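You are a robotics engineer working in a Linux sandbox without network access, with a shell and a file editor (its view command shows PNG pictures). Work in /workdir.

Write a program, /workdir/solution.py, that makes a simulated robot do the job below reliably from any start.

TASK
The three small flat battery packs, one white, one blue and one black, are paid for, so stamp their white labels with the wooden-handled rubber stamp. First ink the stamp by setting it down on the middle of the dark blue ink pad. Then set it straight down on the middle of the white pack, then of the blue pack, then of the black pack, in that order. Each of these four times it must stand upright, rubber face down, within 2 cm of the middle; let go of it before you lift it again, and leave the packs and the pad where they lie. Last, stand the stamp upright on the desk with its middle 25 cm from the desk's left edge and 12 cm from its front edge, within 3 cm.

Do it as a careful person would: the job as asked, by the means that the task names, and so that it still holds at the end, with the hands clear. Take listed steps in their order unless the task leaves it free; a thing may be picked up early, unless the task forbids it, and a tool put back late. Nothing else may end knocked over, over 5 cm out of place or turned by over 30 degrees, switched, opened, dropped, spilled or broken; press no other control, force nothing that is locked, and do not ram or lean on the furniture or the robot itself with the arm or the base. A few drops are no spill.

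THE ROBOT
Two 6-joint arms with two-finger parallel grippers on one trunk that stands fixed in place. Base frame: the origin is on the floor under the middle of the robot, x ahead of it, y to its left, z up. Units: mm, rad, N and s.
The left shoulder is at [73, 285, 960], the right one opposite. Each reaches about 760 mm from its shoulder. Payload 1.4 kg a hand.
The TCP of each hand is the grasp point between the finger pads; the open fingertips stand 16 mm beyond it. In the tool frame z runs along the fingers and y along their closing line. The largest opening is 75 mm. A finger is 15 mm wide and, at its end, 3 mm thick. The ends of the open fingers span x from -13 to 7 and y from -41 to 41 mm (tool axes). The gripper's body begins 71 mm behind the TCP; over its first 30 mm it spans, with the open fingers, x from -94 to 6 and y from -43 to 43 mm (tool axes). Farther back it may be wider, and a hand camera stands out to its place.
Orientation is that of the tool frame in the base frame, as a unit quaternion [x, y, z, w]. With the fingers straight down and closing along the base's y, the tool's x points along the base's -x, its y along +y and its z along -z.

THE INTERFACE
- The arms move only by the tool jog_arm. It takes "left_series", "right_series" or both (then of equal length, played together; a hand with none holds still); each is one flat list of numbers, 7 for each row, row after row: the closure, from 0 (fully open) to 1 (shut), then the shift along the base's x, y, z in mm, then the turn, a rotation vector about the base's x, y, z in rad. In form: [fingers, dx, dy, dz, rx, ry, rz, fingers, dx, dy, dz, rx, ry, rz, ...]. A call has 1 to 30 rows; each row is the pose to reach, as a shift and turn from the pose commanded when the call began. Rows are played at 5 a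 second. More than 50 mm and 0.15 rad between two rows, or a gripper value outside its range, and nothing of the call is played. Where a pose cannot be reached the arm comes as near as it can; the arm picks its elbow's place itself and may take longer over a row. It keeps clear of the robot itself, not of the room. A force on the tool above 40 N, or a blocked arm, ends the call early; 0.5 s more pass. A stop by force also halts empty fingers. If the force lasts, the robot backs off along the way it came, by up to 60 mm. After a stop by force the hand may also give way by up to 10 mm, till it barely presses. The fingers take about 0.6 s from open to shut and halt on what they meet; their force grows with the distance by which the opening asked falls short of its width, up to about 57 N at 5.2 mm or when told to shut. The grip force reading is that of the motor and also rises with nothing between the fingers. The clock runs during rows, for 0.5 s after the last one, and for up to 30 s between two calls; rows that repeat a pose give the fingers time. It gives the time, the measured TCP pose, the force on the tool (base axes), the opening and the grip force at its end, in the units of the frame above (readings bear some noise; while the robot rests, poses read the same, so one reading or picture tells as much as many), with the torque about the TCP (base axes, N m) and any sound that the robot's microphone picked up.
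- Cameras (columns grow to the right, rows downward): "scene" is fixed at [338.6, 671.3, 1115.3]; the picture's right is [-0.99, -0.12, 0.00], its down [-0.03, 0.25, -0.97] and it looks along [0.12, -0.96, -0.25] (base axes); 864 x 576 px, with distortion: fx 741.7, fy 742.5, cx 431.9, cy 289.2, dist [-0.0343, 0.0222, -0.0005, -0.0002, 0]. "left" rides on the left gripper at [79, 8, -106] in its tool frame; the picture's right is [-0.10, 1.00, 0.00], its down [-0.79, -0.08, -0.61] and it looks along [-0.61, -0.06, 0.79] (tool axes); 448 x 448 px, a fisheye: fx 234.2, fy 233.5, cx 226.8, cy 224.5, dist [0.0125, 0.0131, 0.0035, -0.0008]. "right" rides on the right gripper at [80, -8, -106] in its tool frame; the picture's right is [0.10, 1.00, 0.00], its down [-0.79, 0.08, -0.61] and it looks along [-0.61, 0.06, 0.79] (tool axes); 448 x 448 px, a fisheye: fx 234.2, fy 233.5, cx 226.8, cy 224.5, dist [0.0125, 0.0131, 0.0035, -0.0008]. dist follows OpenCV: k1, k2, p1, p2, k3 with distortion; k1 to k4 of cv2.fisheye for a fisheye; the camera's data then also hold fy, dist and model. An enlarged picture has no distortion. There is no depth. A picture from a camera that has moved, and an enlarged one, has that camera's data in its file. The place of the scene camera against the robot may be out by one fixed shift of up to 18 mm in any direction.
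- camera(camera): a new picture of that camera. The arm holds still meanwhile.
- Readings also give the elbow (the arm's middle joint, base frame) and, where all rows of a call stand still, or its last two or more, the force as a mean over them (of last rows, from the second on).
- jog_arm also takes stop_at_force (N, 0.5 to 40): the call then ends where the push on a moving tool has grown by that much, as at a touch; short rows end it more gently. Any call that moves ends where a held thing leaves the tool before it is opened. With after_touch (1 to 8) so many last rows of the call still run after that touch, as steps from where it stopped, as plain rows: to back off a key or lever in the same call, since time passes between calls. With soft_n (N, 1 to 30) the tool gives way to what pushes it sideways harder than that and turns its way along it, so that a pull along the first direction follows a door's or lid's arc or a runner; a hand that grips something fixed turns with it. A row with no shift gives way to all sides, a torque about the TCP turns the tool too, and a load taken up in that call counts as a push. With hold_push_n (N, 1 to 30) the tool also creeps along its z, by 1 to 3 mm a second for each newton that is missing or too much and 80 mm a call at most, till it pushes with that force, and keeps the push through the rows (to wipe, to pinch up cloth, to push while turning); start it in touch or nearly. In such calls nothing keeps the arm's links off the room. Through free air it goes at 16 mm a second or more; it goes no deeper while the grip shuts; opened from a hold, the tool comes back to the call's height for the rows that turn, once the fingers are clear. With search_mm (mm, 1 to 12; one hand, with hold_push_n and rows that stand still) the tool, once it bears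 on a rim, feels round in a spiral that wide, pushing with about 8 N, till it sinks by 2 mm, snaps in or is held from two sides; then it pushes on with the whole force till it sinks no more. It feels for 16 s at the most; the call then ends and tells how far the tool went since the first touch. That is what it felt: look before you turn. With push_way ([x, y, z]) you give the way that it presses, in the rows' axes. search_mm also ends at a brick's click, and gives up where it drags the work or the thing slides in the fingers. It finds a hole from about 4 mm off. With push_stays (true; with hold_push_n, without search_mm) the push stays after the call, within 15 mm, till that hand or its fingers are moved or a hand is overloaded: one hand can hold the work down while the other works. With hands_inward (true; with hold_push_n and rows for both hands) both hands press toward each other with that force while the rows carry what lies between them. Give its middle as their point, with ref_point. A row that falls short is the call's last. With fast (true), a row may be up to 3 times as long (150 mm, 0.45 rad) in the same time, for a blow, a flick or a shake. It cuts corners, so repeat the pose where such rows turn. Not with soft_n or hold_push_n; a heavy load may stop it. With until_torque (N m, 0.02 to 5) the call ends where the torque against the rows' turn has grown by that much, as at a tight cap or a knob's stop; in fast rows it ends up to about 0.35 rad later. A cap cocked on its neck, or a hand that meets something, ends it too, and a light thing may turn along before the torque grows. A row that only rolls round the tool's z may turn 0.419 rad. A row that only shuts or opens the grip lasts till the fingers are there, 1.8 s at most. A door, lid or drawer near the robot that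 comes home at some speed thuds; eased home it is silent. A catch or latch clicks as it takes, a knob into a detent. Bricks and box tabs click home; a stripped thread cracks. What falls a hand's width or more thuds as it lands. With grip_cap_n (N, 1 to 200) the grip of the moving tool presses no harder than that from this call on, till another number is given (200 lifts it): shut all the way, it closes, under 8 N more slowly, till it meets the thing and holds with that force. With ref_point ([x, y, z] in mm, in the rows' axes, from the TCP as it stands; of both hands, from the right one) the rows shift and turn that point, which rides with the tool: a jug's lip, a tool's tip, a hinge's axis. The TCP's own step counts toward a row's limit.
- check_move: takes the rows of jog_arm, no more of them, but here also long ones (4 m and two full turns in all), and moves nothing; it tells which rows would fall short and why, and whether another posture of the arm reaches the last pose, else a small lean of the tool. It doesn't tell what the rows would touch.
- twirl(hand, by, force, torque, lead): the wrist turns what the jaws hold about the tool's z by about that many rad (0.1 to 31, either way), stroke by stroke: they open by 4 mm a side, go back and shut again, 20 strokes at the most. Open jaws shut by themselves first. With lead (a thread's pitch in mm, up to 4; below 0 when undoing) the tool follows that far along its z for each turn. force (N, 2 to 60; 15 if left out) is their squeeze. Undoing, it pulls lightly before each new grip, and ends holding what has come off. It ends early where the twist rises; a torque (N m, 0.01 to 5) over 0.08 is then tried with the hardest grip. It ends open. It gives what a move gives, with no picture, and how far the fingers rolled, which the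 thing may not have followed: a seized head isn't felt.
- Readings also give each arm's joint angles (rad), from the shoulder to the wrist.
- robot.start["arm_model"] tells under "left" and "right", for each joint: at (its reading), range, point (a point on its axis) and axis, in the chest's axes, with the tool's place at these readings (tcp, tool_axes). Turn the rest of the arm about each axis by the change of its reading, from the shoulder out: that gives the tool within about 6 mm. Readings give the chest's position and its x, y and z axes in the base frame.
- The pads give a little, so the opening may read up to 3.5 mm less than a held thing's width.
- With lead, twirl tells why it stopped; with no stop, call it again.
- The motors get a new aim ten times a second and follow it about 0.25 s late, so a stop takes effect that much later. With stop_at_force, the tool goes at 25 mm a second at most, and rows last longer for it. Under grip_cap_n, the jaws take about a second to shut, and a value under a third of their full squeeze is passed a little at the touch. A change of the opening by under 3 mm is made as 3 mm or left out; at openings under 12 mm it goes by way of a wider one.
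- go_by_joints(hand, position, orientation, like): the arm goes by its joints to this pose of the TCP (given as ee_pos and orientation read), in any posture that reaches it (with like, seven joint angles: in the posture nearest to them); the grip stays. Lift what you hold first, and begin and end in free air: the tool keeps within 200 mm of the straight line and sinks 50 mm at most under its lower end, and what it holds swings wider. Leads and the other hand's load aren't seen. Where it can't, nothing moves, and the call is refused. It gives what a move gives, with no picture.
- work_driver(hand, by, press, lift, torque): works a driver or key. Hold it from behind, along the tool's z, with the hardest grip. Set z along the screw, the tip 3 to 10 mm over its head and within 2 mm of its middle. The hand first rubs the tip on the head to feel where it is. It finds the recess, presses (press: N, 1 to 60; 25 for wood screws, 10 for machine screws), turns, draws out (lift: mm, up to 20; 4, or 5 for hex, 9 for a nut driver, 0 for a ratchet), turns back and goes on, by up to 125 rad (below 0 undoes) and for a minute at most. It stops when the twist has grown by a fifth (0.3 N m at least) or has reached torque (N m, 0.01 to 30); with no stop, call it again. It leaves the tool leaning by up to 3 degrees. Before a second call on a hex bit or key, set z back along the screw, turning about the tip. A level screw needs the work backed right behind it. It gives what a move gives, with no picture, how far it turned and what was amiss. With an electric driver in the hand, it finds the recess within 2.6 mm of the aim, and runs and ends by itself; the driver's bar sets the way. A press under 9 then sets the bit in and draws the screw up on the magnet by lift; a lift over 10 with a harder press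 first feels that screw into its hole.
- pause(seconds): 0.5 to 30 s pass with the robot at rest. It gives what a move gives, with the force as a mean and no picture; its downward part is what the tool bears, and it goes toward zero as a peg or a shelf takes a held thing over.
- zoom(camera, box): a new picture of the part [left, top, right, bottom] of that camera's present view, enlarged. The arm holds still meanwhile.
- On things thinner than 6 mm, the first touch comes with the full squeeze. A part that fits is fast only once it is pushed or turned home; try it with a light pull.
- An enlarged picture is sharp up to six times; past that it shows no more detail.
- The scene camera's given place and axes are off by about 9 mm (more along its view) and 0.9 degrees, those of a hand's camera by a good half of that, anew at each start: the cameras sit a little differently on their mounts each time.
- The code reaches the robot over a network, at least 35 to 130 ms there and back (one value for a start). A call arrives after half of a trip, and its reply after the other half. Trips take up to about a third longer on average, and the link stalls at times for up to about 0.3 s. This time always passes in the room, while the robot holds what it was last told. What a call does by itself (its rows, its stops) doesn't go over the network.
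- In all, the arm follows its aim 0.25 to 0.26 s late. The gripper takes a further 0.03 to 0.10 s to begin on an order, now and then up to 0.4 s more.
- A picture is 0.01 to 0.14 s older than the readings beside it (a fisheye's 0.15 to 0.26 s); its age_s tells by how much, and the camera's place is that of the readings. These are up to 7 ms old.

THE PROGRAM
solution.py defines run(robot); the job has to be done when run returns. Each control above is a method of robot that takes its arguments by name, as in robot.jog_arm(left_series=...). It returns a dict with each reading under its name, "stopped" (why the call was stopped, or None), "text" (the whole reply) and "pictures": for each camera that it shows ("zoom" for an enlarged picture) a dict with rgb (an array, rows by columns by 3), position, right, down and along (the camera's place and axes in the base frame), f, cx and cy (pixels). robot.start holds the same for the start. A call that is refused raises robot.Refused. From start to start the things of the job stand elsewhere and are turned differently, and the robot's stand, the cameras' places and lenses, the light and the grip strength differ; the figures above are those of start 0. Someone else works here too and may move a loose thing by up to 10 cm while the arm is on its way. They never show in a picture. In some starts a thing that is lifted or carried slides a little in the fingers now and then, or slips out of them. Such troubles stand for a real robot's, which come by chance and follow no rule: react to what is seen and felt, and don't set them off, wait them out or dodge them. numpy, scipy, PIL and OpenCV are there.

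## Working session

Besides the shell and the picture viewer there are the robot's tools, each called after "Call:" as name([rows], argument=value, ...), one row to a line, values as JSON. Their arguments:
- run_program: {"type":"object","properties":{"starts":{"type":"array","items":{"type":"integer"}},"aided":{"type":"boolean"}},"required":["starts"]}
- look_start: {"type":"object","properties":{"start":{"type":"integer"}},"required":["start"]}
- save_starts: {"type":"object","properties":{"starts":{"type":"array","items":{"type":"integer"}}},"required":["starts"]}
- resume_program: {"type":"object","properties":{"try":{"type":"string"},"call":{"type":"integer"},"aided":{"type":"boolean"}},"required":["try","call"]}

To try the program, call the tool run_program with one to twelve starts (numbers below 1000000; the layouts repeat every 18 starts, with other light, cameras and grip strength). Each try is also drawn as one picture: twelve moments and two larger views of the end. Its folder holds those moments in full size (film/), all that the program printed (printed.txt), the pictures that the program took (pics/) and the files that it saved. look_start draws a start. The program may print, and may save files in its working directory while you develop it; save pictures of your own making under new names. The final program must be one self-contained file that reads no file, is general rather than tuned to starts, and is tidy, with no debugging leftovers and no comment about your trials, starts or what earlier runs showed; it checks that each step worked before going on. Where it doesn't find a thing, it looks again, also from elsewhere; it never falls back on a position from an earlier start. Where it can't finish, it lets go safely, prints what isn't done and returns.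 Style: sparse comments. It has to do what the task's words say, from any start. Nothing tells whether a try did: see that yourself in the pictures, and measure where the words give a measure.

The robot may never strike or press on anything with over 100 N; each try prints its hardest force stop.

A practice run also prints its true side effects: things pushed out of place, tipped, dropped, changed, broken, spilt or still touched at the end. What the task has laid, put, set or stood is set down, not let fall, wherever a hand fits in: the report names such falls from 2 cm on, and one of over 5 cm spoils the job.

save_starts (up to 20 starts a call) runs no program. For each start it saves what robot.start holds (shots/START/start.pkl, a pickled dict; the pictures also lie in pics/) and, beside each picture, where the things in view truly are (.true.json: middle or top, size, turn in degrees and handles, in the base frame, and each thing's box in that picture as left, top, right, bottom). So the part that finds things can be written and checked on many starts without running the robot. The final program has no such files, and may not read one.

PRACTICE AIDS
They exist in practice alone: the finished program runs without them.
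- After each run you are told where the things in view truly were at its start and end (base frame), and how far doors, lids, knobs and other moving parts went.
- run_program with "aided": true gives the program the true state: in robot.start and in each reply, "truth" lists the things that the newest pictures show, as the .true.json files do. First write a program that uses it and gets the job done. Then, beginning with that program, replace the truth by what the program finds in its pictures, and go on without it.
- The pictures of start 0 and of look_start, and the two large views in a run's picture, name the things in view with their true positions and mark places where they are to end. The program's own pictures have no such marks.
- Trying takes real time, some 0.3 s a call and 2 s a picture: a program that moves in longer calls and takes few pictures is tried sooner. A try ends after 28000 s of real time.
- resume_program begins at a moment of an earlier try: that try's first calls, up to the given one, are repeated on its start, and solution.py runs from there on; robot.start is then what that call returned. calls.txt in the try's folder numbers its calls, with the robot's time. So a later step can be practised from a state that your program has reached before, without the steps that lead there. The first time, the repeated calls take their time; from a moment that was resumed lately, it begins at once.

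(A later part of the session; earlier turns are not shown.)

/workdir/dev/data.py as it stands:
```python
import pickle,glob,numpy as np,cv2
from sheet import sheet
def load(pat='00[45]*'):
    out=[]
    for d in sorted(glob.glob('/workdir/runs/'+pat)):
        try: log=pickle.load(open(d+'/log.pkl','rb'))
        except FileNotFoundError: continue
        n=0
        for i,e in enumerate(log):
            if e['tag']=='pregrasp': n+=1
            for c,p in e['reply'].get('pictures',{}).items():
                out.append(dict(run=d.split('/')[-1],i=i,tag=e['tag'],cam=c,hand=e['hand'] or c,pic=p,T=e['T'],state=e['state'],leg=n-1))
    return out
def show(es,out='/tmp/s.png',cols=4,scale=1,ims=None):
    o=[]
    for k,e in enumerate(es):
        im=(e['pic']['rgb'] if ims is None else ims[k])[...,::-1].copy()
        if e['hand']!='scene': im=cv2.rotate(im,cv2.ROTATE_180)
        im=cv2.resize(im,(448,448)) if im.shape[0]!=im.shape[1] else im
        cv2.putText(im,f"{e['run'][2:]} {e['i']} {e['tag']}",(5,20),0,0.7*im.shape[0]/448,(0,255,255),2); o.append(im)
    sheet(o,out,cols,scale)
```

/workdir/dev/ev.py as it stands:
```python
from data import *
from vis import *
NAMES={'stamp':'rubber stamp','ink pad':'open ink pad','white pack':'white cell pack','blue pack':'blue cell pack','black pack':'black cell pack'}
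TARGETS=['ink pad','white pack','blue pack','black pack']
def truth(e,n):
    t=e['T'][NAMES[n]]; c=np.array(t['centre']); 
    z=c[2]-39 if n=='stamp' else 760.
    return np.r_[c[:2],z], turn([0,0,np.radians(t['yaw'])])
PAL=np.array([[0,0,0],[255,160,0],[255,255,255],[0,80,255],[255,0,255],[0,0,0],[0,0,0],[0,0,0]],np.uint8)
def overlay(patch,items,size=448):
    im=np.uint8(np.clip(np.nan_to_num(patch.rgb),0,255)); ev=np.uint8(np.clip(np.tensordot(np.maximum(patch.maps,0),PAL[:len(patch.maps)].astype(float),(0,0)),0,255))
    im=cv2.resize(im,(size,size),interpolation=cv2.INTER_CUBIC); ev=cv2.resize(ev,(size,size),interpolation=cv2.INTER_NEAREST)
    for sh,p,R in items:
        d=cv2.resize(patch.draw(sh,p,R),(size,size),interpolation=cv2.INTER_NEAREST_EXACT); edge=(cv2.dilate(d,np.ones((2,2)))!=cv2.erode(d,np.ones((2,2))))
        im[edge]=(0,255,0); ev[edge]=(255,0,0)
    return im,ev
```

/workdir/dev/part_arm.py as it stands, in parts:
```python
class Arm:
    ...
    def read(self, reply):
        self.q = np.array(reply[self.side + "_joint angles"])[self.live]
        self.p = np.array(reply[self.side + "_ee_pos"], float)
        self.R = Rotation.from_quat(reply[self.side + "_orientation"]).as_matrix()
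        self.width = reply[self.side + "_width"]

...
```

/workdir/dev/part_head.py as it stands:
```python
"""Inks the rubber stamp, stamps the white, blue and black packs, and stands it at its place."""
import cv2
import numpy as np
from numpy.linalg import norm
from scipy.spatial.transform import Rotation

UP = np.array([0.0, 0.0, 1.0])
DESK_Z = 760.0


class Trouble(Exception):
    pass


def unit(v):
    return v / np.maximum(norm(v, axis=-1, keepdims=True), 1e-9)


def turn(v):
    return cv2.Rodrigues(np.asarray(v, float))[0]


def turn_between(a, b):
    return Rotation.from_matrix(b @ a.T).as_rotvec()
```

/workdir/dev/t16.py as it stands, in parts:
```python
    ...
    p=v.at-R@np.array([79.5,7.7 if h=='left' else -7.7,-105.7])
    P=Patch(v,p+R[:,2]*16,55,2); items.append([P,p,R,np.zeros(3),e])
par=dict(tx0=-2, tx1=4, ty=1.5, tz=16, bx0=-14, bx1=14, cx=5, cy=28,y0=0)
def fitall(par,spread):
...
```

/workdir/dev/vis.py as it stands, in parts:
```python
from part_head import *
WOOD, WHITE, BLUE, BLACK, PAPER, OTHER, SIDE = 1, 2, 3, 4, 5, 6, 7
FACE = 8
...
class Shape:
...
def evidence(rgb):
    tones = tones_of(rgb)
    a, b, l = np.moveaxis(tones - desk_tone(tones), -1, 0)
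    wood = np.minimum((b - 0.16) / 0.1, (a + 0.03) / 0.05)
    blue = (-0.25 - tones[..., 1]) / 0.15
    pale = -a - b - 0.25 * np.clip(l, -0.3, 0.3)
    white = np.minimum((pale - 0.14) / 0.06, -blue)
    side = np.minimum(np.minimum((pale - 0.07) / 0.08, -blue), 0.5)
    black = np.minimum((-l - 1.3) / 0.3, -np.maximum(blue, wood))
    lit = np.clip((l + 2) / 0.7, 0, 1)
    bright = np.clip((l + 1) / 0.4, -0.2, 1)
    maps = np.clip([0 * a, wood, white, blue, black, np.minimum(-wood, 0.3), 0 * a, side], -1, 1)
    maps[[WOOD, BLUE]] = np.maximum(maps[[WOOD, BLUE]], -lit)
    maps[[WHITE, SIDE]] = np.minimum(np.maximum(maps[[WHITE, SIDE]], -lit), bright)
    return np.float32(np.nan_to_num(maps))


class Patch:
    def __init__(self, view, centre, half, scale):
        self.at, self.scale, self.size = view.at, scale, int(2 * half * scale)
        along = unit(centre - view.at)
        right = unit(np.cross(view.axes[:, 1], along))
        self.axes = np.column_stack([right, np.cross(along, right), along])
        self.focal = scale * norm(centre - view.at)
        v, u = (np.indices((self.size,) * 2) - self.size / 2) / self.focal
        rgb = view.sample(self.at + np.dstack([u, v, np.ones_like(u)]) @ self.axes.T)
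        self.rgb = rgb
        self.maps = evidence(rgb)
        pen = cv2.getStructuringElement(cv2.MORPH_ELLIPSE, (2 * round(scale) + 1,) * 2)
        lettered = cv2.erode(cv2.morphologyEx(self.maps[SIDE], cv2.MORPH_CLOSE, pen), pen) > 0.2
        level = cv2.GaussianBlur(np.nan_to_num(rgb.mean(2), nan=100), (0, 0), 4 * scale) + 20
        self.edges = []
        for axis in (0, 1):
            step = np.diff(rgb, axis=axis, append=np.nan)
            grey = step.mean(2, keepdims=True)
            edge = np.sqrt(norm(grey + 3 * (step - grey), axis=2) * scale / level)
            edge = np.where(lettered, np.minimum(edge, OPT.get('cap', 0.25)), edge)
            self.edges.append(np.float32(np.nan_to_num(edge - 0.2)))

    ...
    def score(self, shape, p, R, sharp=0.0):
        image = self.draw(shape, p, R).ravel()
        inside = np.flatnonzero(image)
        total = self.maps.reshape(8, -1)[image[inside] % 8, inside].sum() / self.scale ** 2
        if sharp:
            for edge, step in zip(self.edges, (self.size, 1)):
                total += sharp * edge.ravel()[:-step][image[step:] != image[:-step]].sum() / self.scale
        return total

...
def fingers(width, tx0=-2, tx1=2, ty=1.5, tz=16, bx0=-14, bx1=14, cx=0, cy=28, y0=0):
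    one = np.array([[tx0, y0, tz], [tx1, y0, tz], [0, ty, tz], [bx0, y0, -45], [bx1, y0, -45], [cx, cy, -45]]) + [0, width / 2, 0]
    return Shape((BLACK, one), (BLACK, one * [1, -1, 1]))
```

View /tmp/s.png

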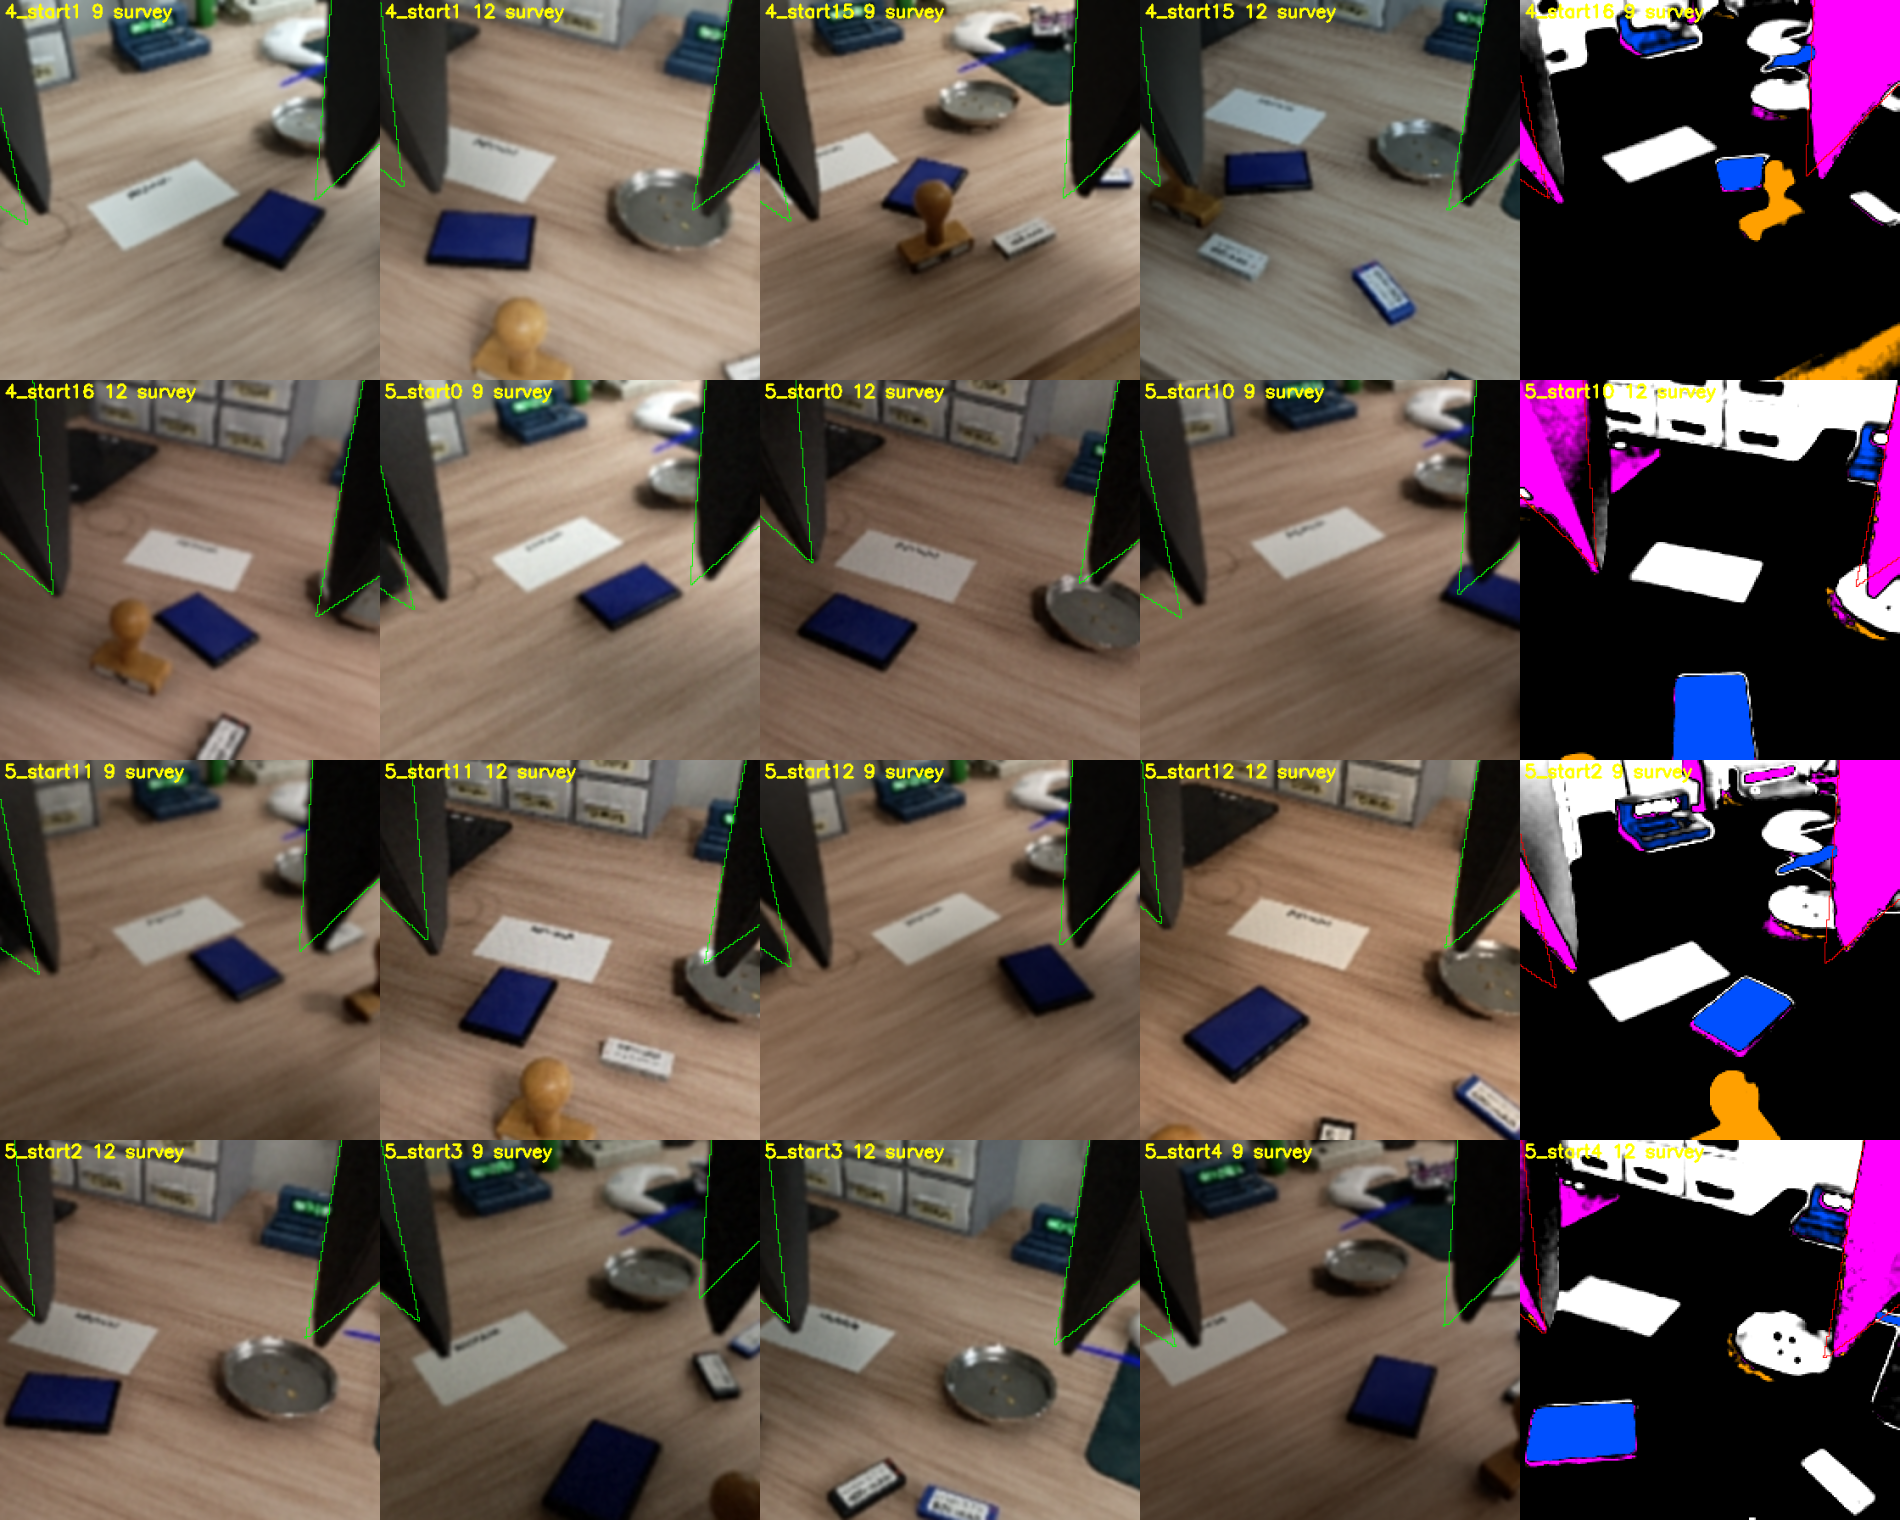

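```bash
cd /workdir/dev && python3 - <<'E'
s=open('vis.py').read()
s=s.replace("OTHER, SIDE = 1, 2, 3, 4, 5, 6, 7","OTHER, SIDE, GREY = range(1, 9)")
s=s.replace("0 * a, side], -1, 1)","0 * a, side, grey], -1, 1)").replace("    lit = np.clip","    grey = np.maximum(black, np.minimum.reduce([(-l - 0.4) / 0.3, (pale - 0.14) / 0.06, -blue]))\n    lit = np.clip")
s=s.replace("self.maps.reshape(8, -1)[image[inside] % 8, inside]","self.maps.reshape(len(self.maps), -1)[image[inside], inside]")
s=s.replace("Shape((BLACK, one), (BLACK, one","Shape((GREY, one), (GREY, one").replace("[0, ty, tz]","[tx1, ty, tz]")
s=s.replace("            edge = np.where(lettered","            edge = np.where(lettered")
open('vis.py','w').write(s)
s=open('ev.py').read()
s=s.replace("[0,0,0],[0,0,0],[0,0,0]]","[0,0,0],[0,0,0],[0,0,0],[0,120,0]]")
open('ev.py','w').write(s)
s=open('t16.py').read()
s=s.replace("p+R[:,2]*16,55,2)","p+R[:,2]*10+R[:,0]*10,62,2)").replace("par=dict(tx0=-2, tx1=4, ty=1.5, tz=16, bx0=-14, bx1=14, cx=5, cy=28,y0=0)","par=dict(tx0=-7, tx1=6, ty=2.5, bx0=-22, bx1=20, cx=15, cy=28,y0=0)")
open('t16.py','w').write(s)
E
time python3 t16.py
```

```text
0 2678 {'tx0': -7.0, 'tx1': 7.0, 'ty': 1.5, 'bx0': -25.0, 'bx1': 23.0, 'cx': 14.0, 'cy': 28.3, 'y0': 0.3} [-8.9  0.1  0.4] [4.1 3.1 4.8]
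1 2760 {'tx0': -7.0, 'tx1': 8.0, 'ty': 0.5, 'bx0': -28.0, 'bx1': 26.0, 'cx': 13.7, 'cy': 28.0, 'y0': 0.6} [-9.1 -0.1  0.5] [4.1 3.1 4.9]
2 2871 {'tx0': -6.7, 'tx1': 9.0, 'ty': 0.5, 'bx0': -31.0, 'bx1': 29.0, 'cx': 12.7, 'cy': 27.7, 'y0': 0.9} [-9.2 -0.1  0.6] [4.2 3.1 4.8]
3 2960 {'tx0': -5.7, 'tx1': 9.3, 'ty': 0.8, 'bx0': -34.0, 'bx1': 29.3, 'cx': 12.4, 'cy': 27.4, 'y0': 1.2} [-9.5 -0.2  1.4] [4.3 3.2 4.8]
4 3025 {'tx0': -5.2, 'tx1': 9.8, 'ty': 0.95, 'bx0': -35.5, 'bx1': 29.45, 'cx': 11.9, 'cy': 26.9, 'y0': 1.2} [-9.3 -0.2  1.4] [4.2 3.2 4.8]
5 3071 {'tx0': -4.7, 'tx1': 9.95, 'ty': 0.95, 'bx0': -37.0, 'bx1': 28.95, 'cx': 11.4, 'cy': 26.9, 'y0': 1.35} [-9.4 -0.2  1.7] [4.2 3.2 4.8]
6 3130 {'tx0': -4.2, 'tx1': 10.45, 'ty': 0.95, 'bx0': -38.5, 'bx1': 28.95, 'cx': 10.9, 'cy': 26.4, 'y0': 1.35} [-9.2 -0.2  1.7] [4.2 3.2 4.9]
7 3166 {'tx0': -3.7, 'tx1': 10.6, 'ty': 0.95, 'bx0': -40.0, 'bx1': 28.8, 'cx': 10.4, 'cy': 26.4, 'y0': 1.35} [-9.  -0.2  1.6] [4.2 3.2 4.8]
004_start1 left [-4.5 -0.1 -8.6];  004_start1 right [-10.3  -0.2   2. ];  004_start15 left [-9.8 -0.1  3.5];  004_start15 right [-11.    0.8  -0.3];  004_start16 left [-16.9   4.8   4.7];  004_start16 right [-3.1 -2.2  4.7];  005_start0 left [-9.8 -2.5  4.8];  005_start0 right [-10.1  -1.2  -4.3];  005_start10 left [-3.2 -2.9  0.7];  005_start10 right [-9.1 -7.3  1.6];  005_start11 left [-11.6   0.7   5.2];  005_start11 right [-5.9 -2.2 -3. ];  005_start12 left [-17.8  -1.7   8.4];  005_start12 right [-9.4  4.3 -9.7];  005_start2 left [-9.6 -0.8  2.3];  005_start2 right [-8.5  2.9 -1.3];  005_start3 left [-9.  -3.8  0.9];  005_start3 right [-10.    5.5   1.1];  005_start4 left [-13.2  -0.7   0.4];  005_start4 right [-2.8  3.8 -6.1];  005_start5 left [-16.3  -1.1  13.3];  005_start5 right [-9.7 -1.4  8.5];  005_start6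 left [-8.3 -2.9 -1.2];  005_start6 right [-16.7   0.3   3.6];  005_start7 left [-13.   -3.4   5.8];  005_start7 right [-3.4  1.8  2.1];  005_start8 left [-5.7 -2.9  0.6];  005_start8 right [-8.1  1.9  3.7];  005_start9 left [-15.   -5.8   9.8];  005_start9 right [-4.3  2.9 -7. ];  010_start200 left [-6.6 -3.4  1.8];  010_start200 right [-3.8  2.4 -0.1];  010_start201 left [-13.5   1.8   7.8];  010_start201 right [-7.8  1.9  4.4];  010_start202 left [-1.7  1.   1.2];  010_start202 right [-8.1 -0.2  5. ];  010_start203 left [-11.9   6.5  -6.6];  010_start203 right [-5.8  3.6 -5.1];  010_start204 left [-4.2 -7.6 -3.5];  010_start204 right [-1.2  0.9  3. ];  010_start205 left [-8.8 -0.1  1.6];  010_start205 right [-10.2  -1.5   5.9];  010_start206 left [-11.4   2.7  -0.3];  010_start206 right [-7.6  4.1  2.3];  010_start207 left [-14.7  -4.    7.6];  010_start207 right [-10.2  -4.1   1.3];  
real	0m40.749s
user	0m40.590s
sys	0m0.504s
```

View /tmp/s.png

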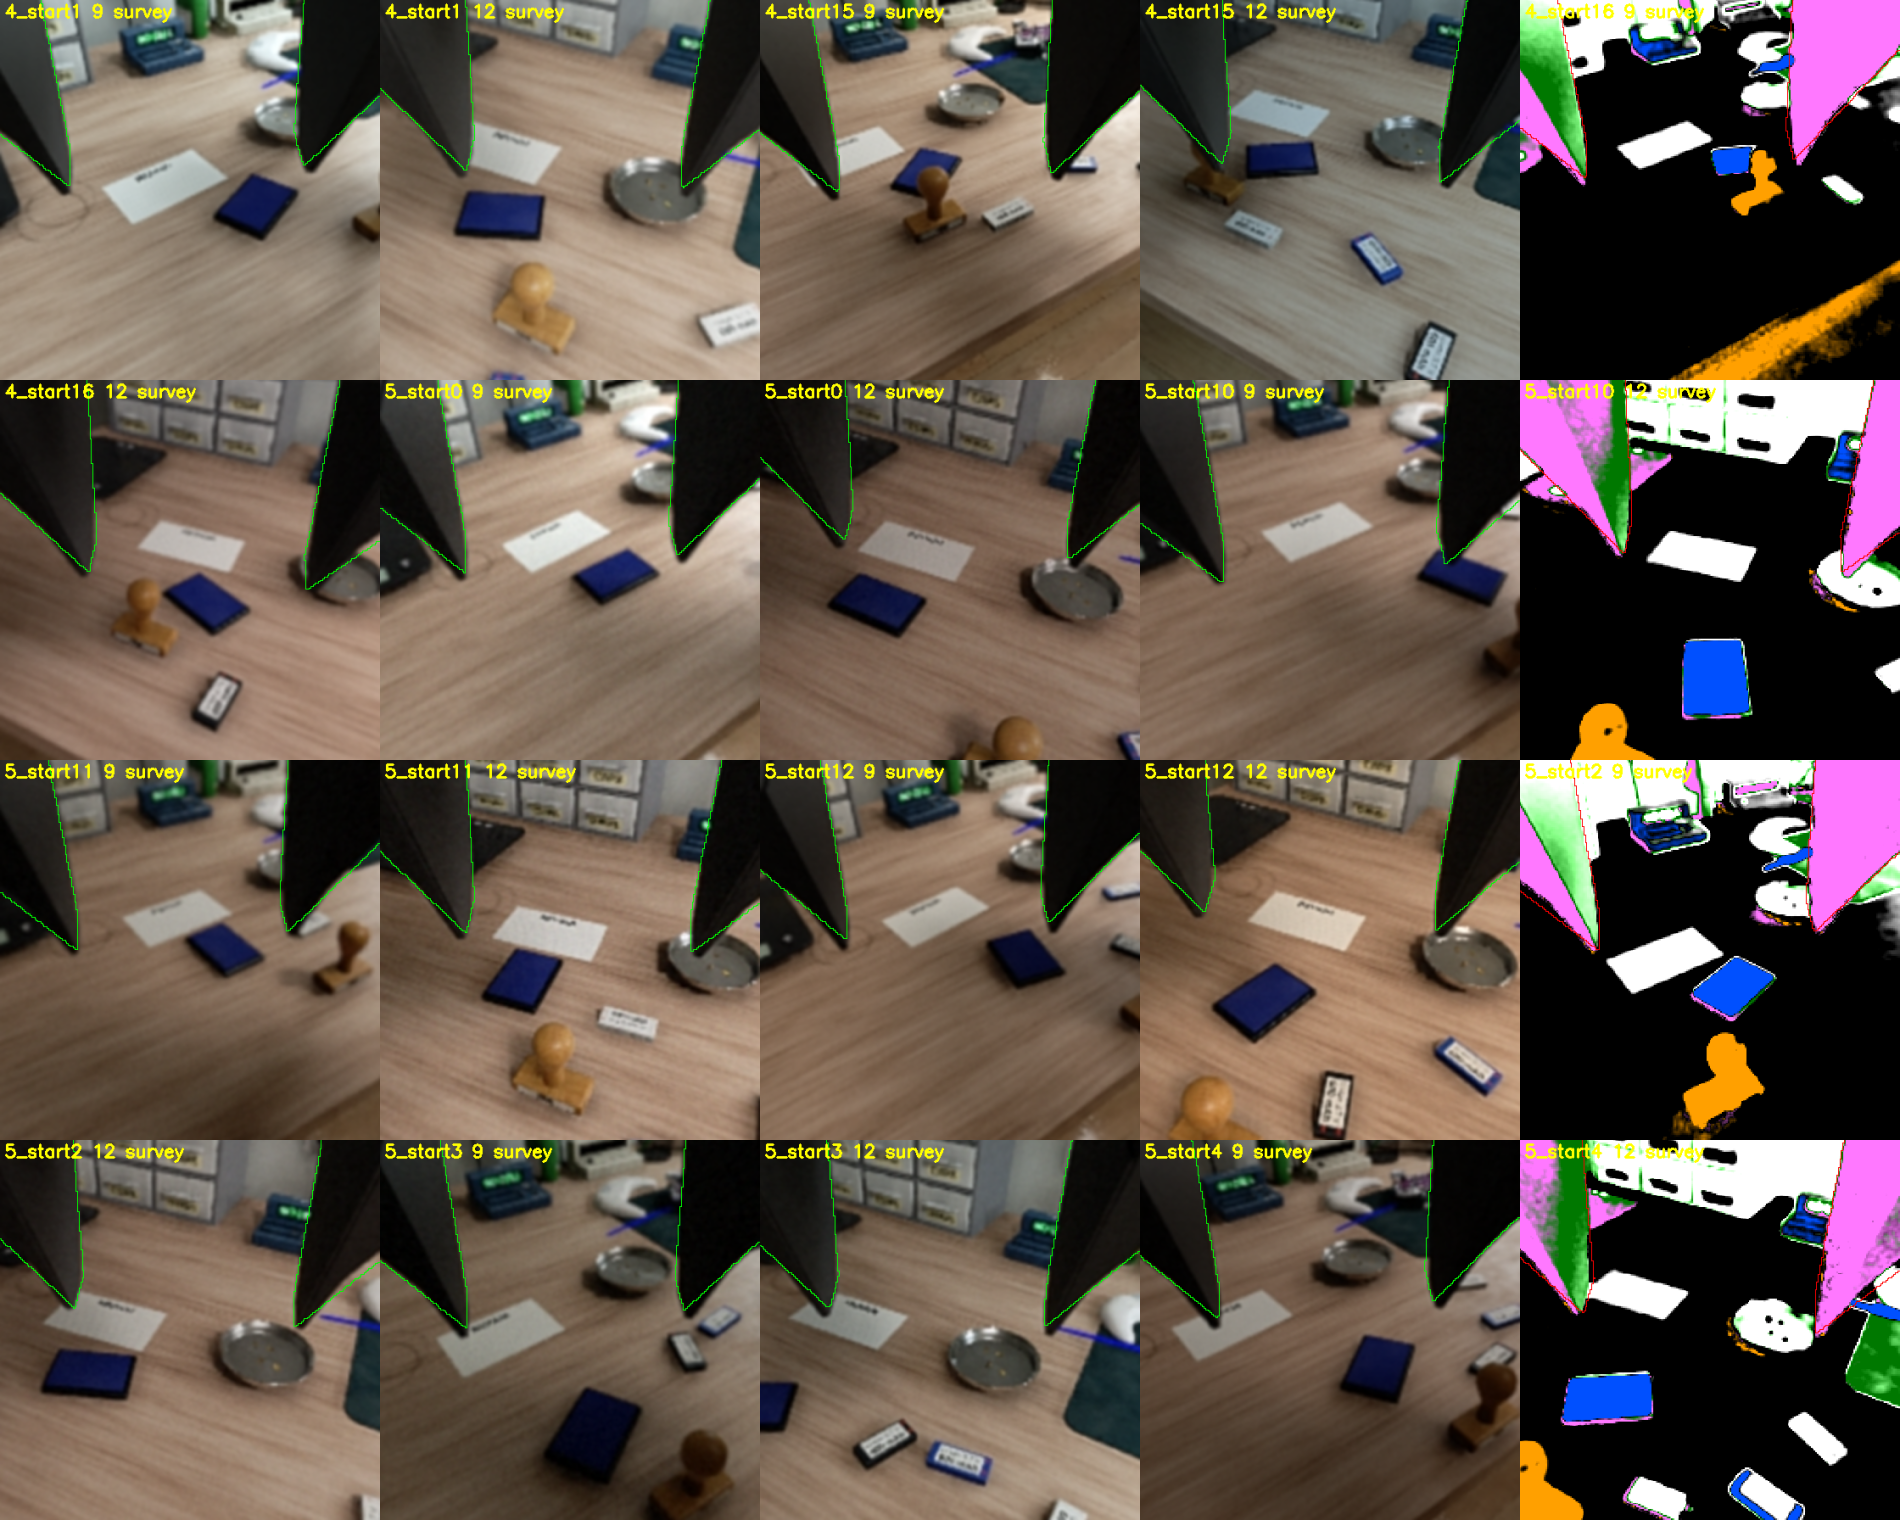

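```bash
cd /workdir; ls; ls dev; ls runs | tail -40; cat dev/part_head.py; cat dev/part_arm.py
```

```text
dev
pics
runs
shots
solution.py
start0
aided.py
data.py
ev.py
head0.py
kin.py
part_arm.py
part_head.py
sheet.py
t1.py
t10.py
t11.py
t12.py
t13.py
t14.py
t15.py
t16.py
t2.py
t3.py
t4.py
t5.py
t6.py
t7.py
t8.py
t9.py
tail0.py
tail1.py
vis.py
002_start0
003_start15
004_start1
004_start15
004_start16
005_start0
005_start10
005_start11
005_start12
005_start2
005_start3
005_start4
005_start5
005_start6
005_start7
005_start8
005_start9
006_start13
007_start13
007_start14
007_start17
008_start13
008_start14
009_start13
009_start14
010_start200
010_start201
010_start202
010_start203
010_start204
010_start205
010_start206
010_start207
"""Inks the rubber stamp, stamps the white, blue and black packs, and stands it at its place."""
import cv2
import numpy as np
from numpy.linalg import norm
from scipy.spatial.transform import Rotation

UP = np.array([0.0, 0.0, 1.0])
DESK_Z = 760.0


class Trouble(Exception):
    pass


def unit(v):
    return v / np.maximum(norm(v, axis=-1, keepdims=True), 1e-9)


def turn(v):
    return cv2.Rodrigues(np.asarray(v, float))[0]


def turn_between(a, b):
    return Rotation.from_matrix(b @ a.T).as_rotvec()

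class Arm:
    """One arm: kinematics, and straight moves that allow for the friction in its joints."""

    def __init__(self, robot, side):
        self.robot, self.side, self.closure = robot, side, 0.0
        model = robot.start["arm_model"][side]
        self.live = [i for i, axis in enumerate(model["axis"]) if any(axis)]
        self.zero, self.limits, points, axes = (
            np.array(model[key])[self.live] for key in ("at", "range", "point", "axis"))
        chest = np.array(robot.start["chest position"])
        self.points, self.axes = points + chest, unit(axes)
        self.tcp = np.array(model["tcp"]) + chest
        self.tool = Rotation.from_matrix(np.array(model["tool_axes"]).T).as_matrix()
        self.base = self.points[0, :2]
        # How far the command leads each joint that turns forward or backward.
        self.lead = np.array([[3, 11, 7, 7, 2, 2], [-3, -16, -10, -12, -2, -2]]) * 1e-3
        self.read(robot.start)
        self.command = self.p, self.R

    def read(self, reply):
        self.q = np.array(reply[self.side + "_joint angles"])[self.live]
        self.p = np.array(reply[self.side + "_ee_pos"], float)
        self.R = Rotation.from_quat(reply[self.side + "_orientation"]).as_matrix()
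        self.width = reply[self.side + "_width"]

    def forward(self, q):
        R, shift, points, axes = np.eye(3), np.zeros(3), [], []
        for point, axis, angle in zip(self.points, self.axes, q - self.zero):
            points.append(R @ point + shift)
            axes.append(R @ axis)
            step = turn(axis * angle)
            shift, R = shift + R @ (point - step @ point), R @ step
        p = R @ self.tcp + shift
        return p, R @ self.tool, np.hstack([np.cross(axes, p - points), 200 * np.array(axes)]).T

    def solve(self, p, R, q):
        for _ in range(40):
            at, axes, J = self.forward(q)
            miss = np.r_[p - at, 200 * turn_between(axes, R)]
            if norm(miss) < 0.02:
                break
            step = np.linalg.solve(J.T @ J + 25 * np.eye(6), J.T @ miss)
            q = np.clip(q + step / max(1, 3 * np.abs(step).max()), *self.limits.T)
        return q, norm(miss)

    def facing(self, p, lean, roll=0.0):
        """Tool axes at p, with the fingers leaning away from the arm's foot."""
        dx, dy = p[:2] - self.base
        return Rotation.from_euler("ZYZ", [np.arctan2(dy, dx), np.pi - lean, roll]).as_matrix()

    def play(self, poses, **options):
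        for first in range(0, len(poses), 30):
            p0, R0 = self.command
            part = poses[first:first + 30]
            rows = np.array([[self.closure, *(p - p0), *turn_between(R0, R)] for p, R in part])
            reply = self.robot.jog_arm(**{self.side + "_series": rows.ravel().tolist()}, **options)
            self.read(reply)
            self.command = part[-1]
            if reply["stopped"]:
                self.command = self.p, self.R
                return False
        return True

    def move(self, *legs, step=35.0):
        """Straight legs through the given (position, axes) pairs."""
        q, (p0, R0, _) = self.q, self.forward(self.q)
        lead = self.solve(*self.command, q)[0] - q
        lead = np.clip(lead, *self.lead[::-1])
        poses, anchor, run = [], q, np.zeros(6)
        for p1, R1 in legs:
            spin = turn_between(R0, R1)
            count = int(1.3 * max(norm(p1 - p0) / step, norm(spin) / 0.09)) + 1
            for u in np.arange(1, count + 1) / count:
                u = u - 0.3 * np.sin(2 * np.pi * u) / (2 * np.pi)
                q, miss = self.solve(p0 + u * (p1 - p0), turn(u * spin) @ R0, q)
                if miss > 2:
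                    raise Trouble(f"the {self.side} hand cannot reach {np.round(p1)}")
                moved = np.where(np.abs(q - anchor) > 0.002, q - anchor, 0)
                run = np.where(moved * run < 0, 0, run) + moved
                anchor = np.where(moved != 0, q, anchor)
                lead = np.select([moved > 0, moved < 0], self.lead, lead)
                poses.append(self.forward(q + lead)[:2])
            p0, R0 = p1, R1
        if not self.play(poses + poses[-1:]):
            raise Trouble(f"the {self.side} hand was stopped on its way")
        seen = np.clip(q + lead - self.q, -0.035, 0.035)
        for row, sliding in enumerate((run > 0.015, run < -0.015)):
            self.lead[row] += 0.4 * sliding * (seen - self.lead[row])
        self.lead[0] = np.maximum(self.lead[0], self.lead[1])

    def settle(self, p, R, within=2.0, step=15.0):
        for _ in range(4):
            self.move((p, R), step=step)
            if norm(self.p - p) < within:
                break

    def push(self, shift):
        p, R = self.command
        return self.play([(p + shift / 2, R), (p + shift, R), (p + shift, R)])

    def relax(self):
        self.play([self.forward(self.q + self.lead.mean(0))[:2]])

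    def fingers(self, closure):
        self.closure = closure
        self.play([self.command])
```

```bash
cd /workdir; cat dev/vis.py
```

```text
from part_head import *
WOOD, WHITE, BLUE, BLACK, PAPER, OTHER, SIDE, GREY = range(1, 9)
FACE = 8
OPT = {}


def slab(length, width, low, high, bevel=0.0):
    corners = np.array([[1, 1, 1], [1, -1, 1], [-1, -1, 1], [-1, 1, 1]], float)
    half = np.array([length, width, high - low]) / 2
    box = np.vstack([corners, -corners])
    cuts = [half - bevel * (1 - axis) for axis in np.eye(3)] if bevel else [half]
    return np.vstack([box * cut for cut in cuts]) + UP * (low + high) / 2


def lathe(*profile):
    around = np.linspace(0, 2 * np.pi, 20, endpoint=False)
    return np.array([[r * np.cos(t), r * np.sin(t), z] for z, r in profile for t in around])


class Shape:
    def __init__(self, *parts):
        self.colours = [part[0] for part in parts]
        self.facing = np.array([part[2] if len(part) > 2 else [0, 0, 0] for part in parts], float)
        self.points = np.vstack([part[1] for part in parts])
        self.ends = np.cumsum([0] + [len(part[1]) for part in parts])
        self.height = self.points[:, 2].max()
        self.radius = norm(self.points - UP * self.height / 2, axis=1).max()


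def pack(colour, L=54, W=24, H=9.8, bev=0.5, ll=40.5, lw=19, lx=0, lz=0.5):
    top = slab(ll, lw, H + lz, H + lz) + [lx, 0, 0] if colour != SIDE else slab(L - 1, W - 1, H - .3, H - .3)
    return Shape((colour, slab(L, W, 0, H, bev)), (WHITE, top))


def stamp(L=62, W=32, rl=58, rw=26.5, lo=4, hi=16, bev=1.5, ll=50, l0=6, l1=15, r0=9, zn=35.5, rn=7, z1=41, r1=9, r2=14.3, r3=16, r4=15, r5=8.5, top=78):
    return Shape((OTHER, slab(rl, rw, 0, lo)), (WOOD, slab(L, W, lo, hi, bev)),
                 (PAPER, slab(ll, 0, l0, l1) + [0, W / 2, 0], [0, 1, 0]),
                 (PAPER, slab(ll, 0, l0, l1) - [0, W / 2, 0], [0, -1, 0]),
                 (WOOD, lathe((hi, r0), (zn, rn))), (WOOD, lathe((zn, rn), (z1, r1))),
                 (WOOD, lathe((z1, r1), (54, r2), (62, r3), (69, r4), (75, r5), (top, 1))))


def pad(L=85, W=60, H=11, bev=1.0, ll=76, lw=51, h0=9):
    return Shape((BLACK, slab(L, W, 0, h0, bev)), (BLUE, slab(ll, lw, h0, H)))


SHAPES = {"stamp": stamp(), "ink pad": pad(), "white pack": pack(SIDE), "blue pack": pack(BLUE), "black pack": pack(BLACK)}


class View:
    def __init__(self, picture, shift=0.0):
        self.at = np.array(picture["position"]) + shift
        self.axes = np.column_stack([picture[key] for key in ("right", "down", "along")])
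        self.focal = np.array([picture["f"], picture.get("fy", picture["f"])])
        self.centre = np.array([picture["cx"], picture["cy"]]) - 0.5
        self.bend = picture.get("dist")
        self.rgb = cv2.GaussianBlur(np.float32(picture["rgb"]), (0, 0), 0.6)
        if self.bend is not None:
            v, u = np.indices(self.rgb.shape[:2])
            self.rgb[np.hypot(u - self.centre[0], v - self.centre[1]) > 240] = np.nan

    def project(self, points):
        x = (points - self.at) @ self.axes
        r = np.maximum(norm(x[..., :2], axis=-1, keepdims=True), 1e-9)
        angle = np.minimum(np.arctan2(r, x[..., 2:]), 1.5)
        if self.bend is None:
            spread = np.tan(angle)
        else:
            spread = angle * np.polyval([*self.bend[::-1], 1], angle ** 2)
        return self.centre + self.focal * x[..., :2] * spread / r

    def sample(self, points):
        rgb = cv2.remap(self.rgb, np.float32(self.project(points)), None, cv2.INTER_CUBIC,
                        borderValue=(np.nan,) * 3)
        return np.maximum(rgb, 0)


def tones_of(rgb):
    r, g, b = np.moveaxis(np.log(rgb + 6), -1, 0)
    return np.stack([r - g, g - b, np.log(rgb.mean(-1) + 6)], -1)


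def desk_tone(tones):
    a, b, l = tones[np.isfinite(tones[..., 0])].T
    likely = (a > 0.04) & (b > 0.04) & (b < 0.36) & (l > 3.8)
    return np.median([a[likely], b[likely], l[likely]], axis=1) if likely.sum() > 20 else np.array([0.15, 0.17, 4.9])


def evidence(rgb):
    tones = tones_of(rgb)
    a, b, l = np.moveaxis(tones - desk_tone(tones), -1, 0)
    wood = np.minimum((b - 0.16) / 0.1, (a + 0.03) / 0.05)
    blue = (-0.25 - tones[..., 1]) / 0.15
    pale = -a - b - 0.25 * np.clip(l, -0.3, 0.3)
    white = np.minimum((pale - 0.14) / 0.06, -blue)
    side = np.minimum(np.minimum((pale - 0.07) / 0.08, -blue), 0.5)
    black = np.minimum((-l - 1.3) / 0.3, -np.maximum(blue, wood))
    grey = np.maximum(black, np.minimum.reduce([(-l - 0.4) / 0.3, (pale - 0.14) / 0.06, -blue]))
    lit = np.clip((l + 2) / 0.7, 0, 1)
    bright = np.clip((l + 1) / 0.4, -0.2, 1)
    maps = np.clip([0 * a, wood, white, blue, black, np.minimum(-wood, 0.3), 0 * a, side, grey], -1, 1)
    maps[[WOOD, BLUE]] = np.maximum(maps[[WOOD, BLUE]], -lit)
    maps[[WHITE, SIDE]] = np.minimum(np.maximum(maps[[WHITE, SIDE]], -lit), bright)
    return np.float32(np.nan_to_num(maps))


class Patch:
    def __init__(self, view, centre, half, scale):
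        self.at, self.scale, self.size = view.at, scale, int(2 * half * scale)
        along = unit(centre - view.at)
        right = unit(np.cross(view.axes[:, 1], along))
        self.axes = np.column_stack([right, np.cross(along, right), along])
        self.focal = scale * norm(centre - view.at)
        v, u = (np.indices((self.size,) * 2) - self.size / 2) / self.focal
        rgb = view.sample(self.at + np.dstack([u, v, np.ones_like(u)]) @ self.axes.T)
        self.rgb = rgb
        self.maps = evidence(rgb)
        pen = cv2.getStructuringElement(cv2.MORPH_ELLIPSE, (2 * round(scale) + 1,) * 2)
        lettered = cv2.erode(cv2.morphologyEx(self.maps[SIDE], cv2.MORPH_CLOSE, pen), pen) > 0.2
        level = cv2.GaussianBlur(np.nan_to_num(rgb.mean(2), nan=100), (0, 0), 4 * scale) + 20
        self.edges = []
        for axis in (0, 1):
            step = np.diff(rgb, axis=axis, append=np.nan)
            grey = step.mean(2, keepdims=True)
            edge = np.sqrt(norm(grey + 3 * (step - grey), axis=2) * scale / level)
            edge = np.where(lettered, np.minimum(edge, OPT.get('cap', 0.25)), edge)
            self.edges.append(np.float32(np.nan_to_num(edge - 0.2)))

    def draw(self, shape, p, R):
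        x = (shape.points @ R.T + (p - self.at)) @ self.axes
        uv = np.int32(16 * (self.size / 2 + self.focal * x[:, :2] / np.maximum(x[:, 2:], 10)))
        shown = shape.facing @ R.T @ (self.at - p) >= 16 * shape.facing.any(1)
        image = np.zeros((self.size,) * 2, np.uint8)
        for k in np.flatnonzero(shown):
            cv2.fillConvexPoly(image, cv2.convexHull(uv[shape.ends[k]:shape.ends[k + 1]]), shape.colours[k], shift=4)
        return image

    def score(self, shape, p, R, sharp=0.0):
        image = self.draw(shape, p, R).ravel()
        inside = np.flatnonzero(image)
        total = self.maps.reshape(len(self.maps), -1)[image[inside], inside].sum() / self.scale ** 2
        if sharp:
            for edge, step in zip(self.edges, (self.size, 1)):
                total += sharp * edge.ravel()[:-step][image[step:] != image[:-step]].sum() / self.scale
        return total

    def hide(self, shape, p, R):
        hidden = cv2.dilate(self.draw(shape, p, R), np.ones((3, 3)), iterations=int(self.scale + 0.5)) > 0
        for layer in (*self.maps, *self.edges):
            layer[hidden] = 0


def climb(score, spread, rounds=16):
    count = OPT.get('count', 36)
    random = np.random.default_rng(0)
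    mean, cov = np.zeros(len(spread)), np.diag(np.square(spread, dtype=float))
    for _ in range(rounds):
        steps = random.multivariate_normal(0 * mean, cov, count // 2)
        steps = np.vstack([steps, -steps])
        best = steps[np.argsort([-score(mean + step) for step in steps])[:count // 4]]
        mean, cov = mean + best.mean(0), 0.4 * cov + 0.6 * best.T @ best / len(best)
    return mean


def refine(patch, shape, p, R, sz=8.0, st=0.06, w=4.0, spread=(3, 3, 3, .03, .03, .1), rounds=18, sharp=0.0):
    mid = p + R[:, 2] * shape.height / 2

    def pose(x):
        axes = turn(x[3:]) @ R
        return mid + patch.axes @ x[:3] - axes[:, 2] * shape.height / 2, axes

    def score(x):
        at, axes = pose(x)
        return patch.score(shape, at, axes, sharp) - w * (((at[2] - p[2]) / sz) ** 2 + (1 - axes[2, 2] ** 2) / st ** 2)
    return pose(climb(score, spread, rounds))


def fingers(width, tx0=-2, tx1=2, ty=1.5, tz=16, bx0=-14, bx1=14, cx=0, cy=28, y0=0):
    one = np.array([[tx0, y0, tz], [tx1, y0, tz], [tx1, ty, tz], [bx0, y0, -45], [bx1, y0, -45], [cx, cy, -45]]) + [0, width / 2, 0]
    return Shape((GREY, one), (GREY, one * [1, -1, 1]))
```

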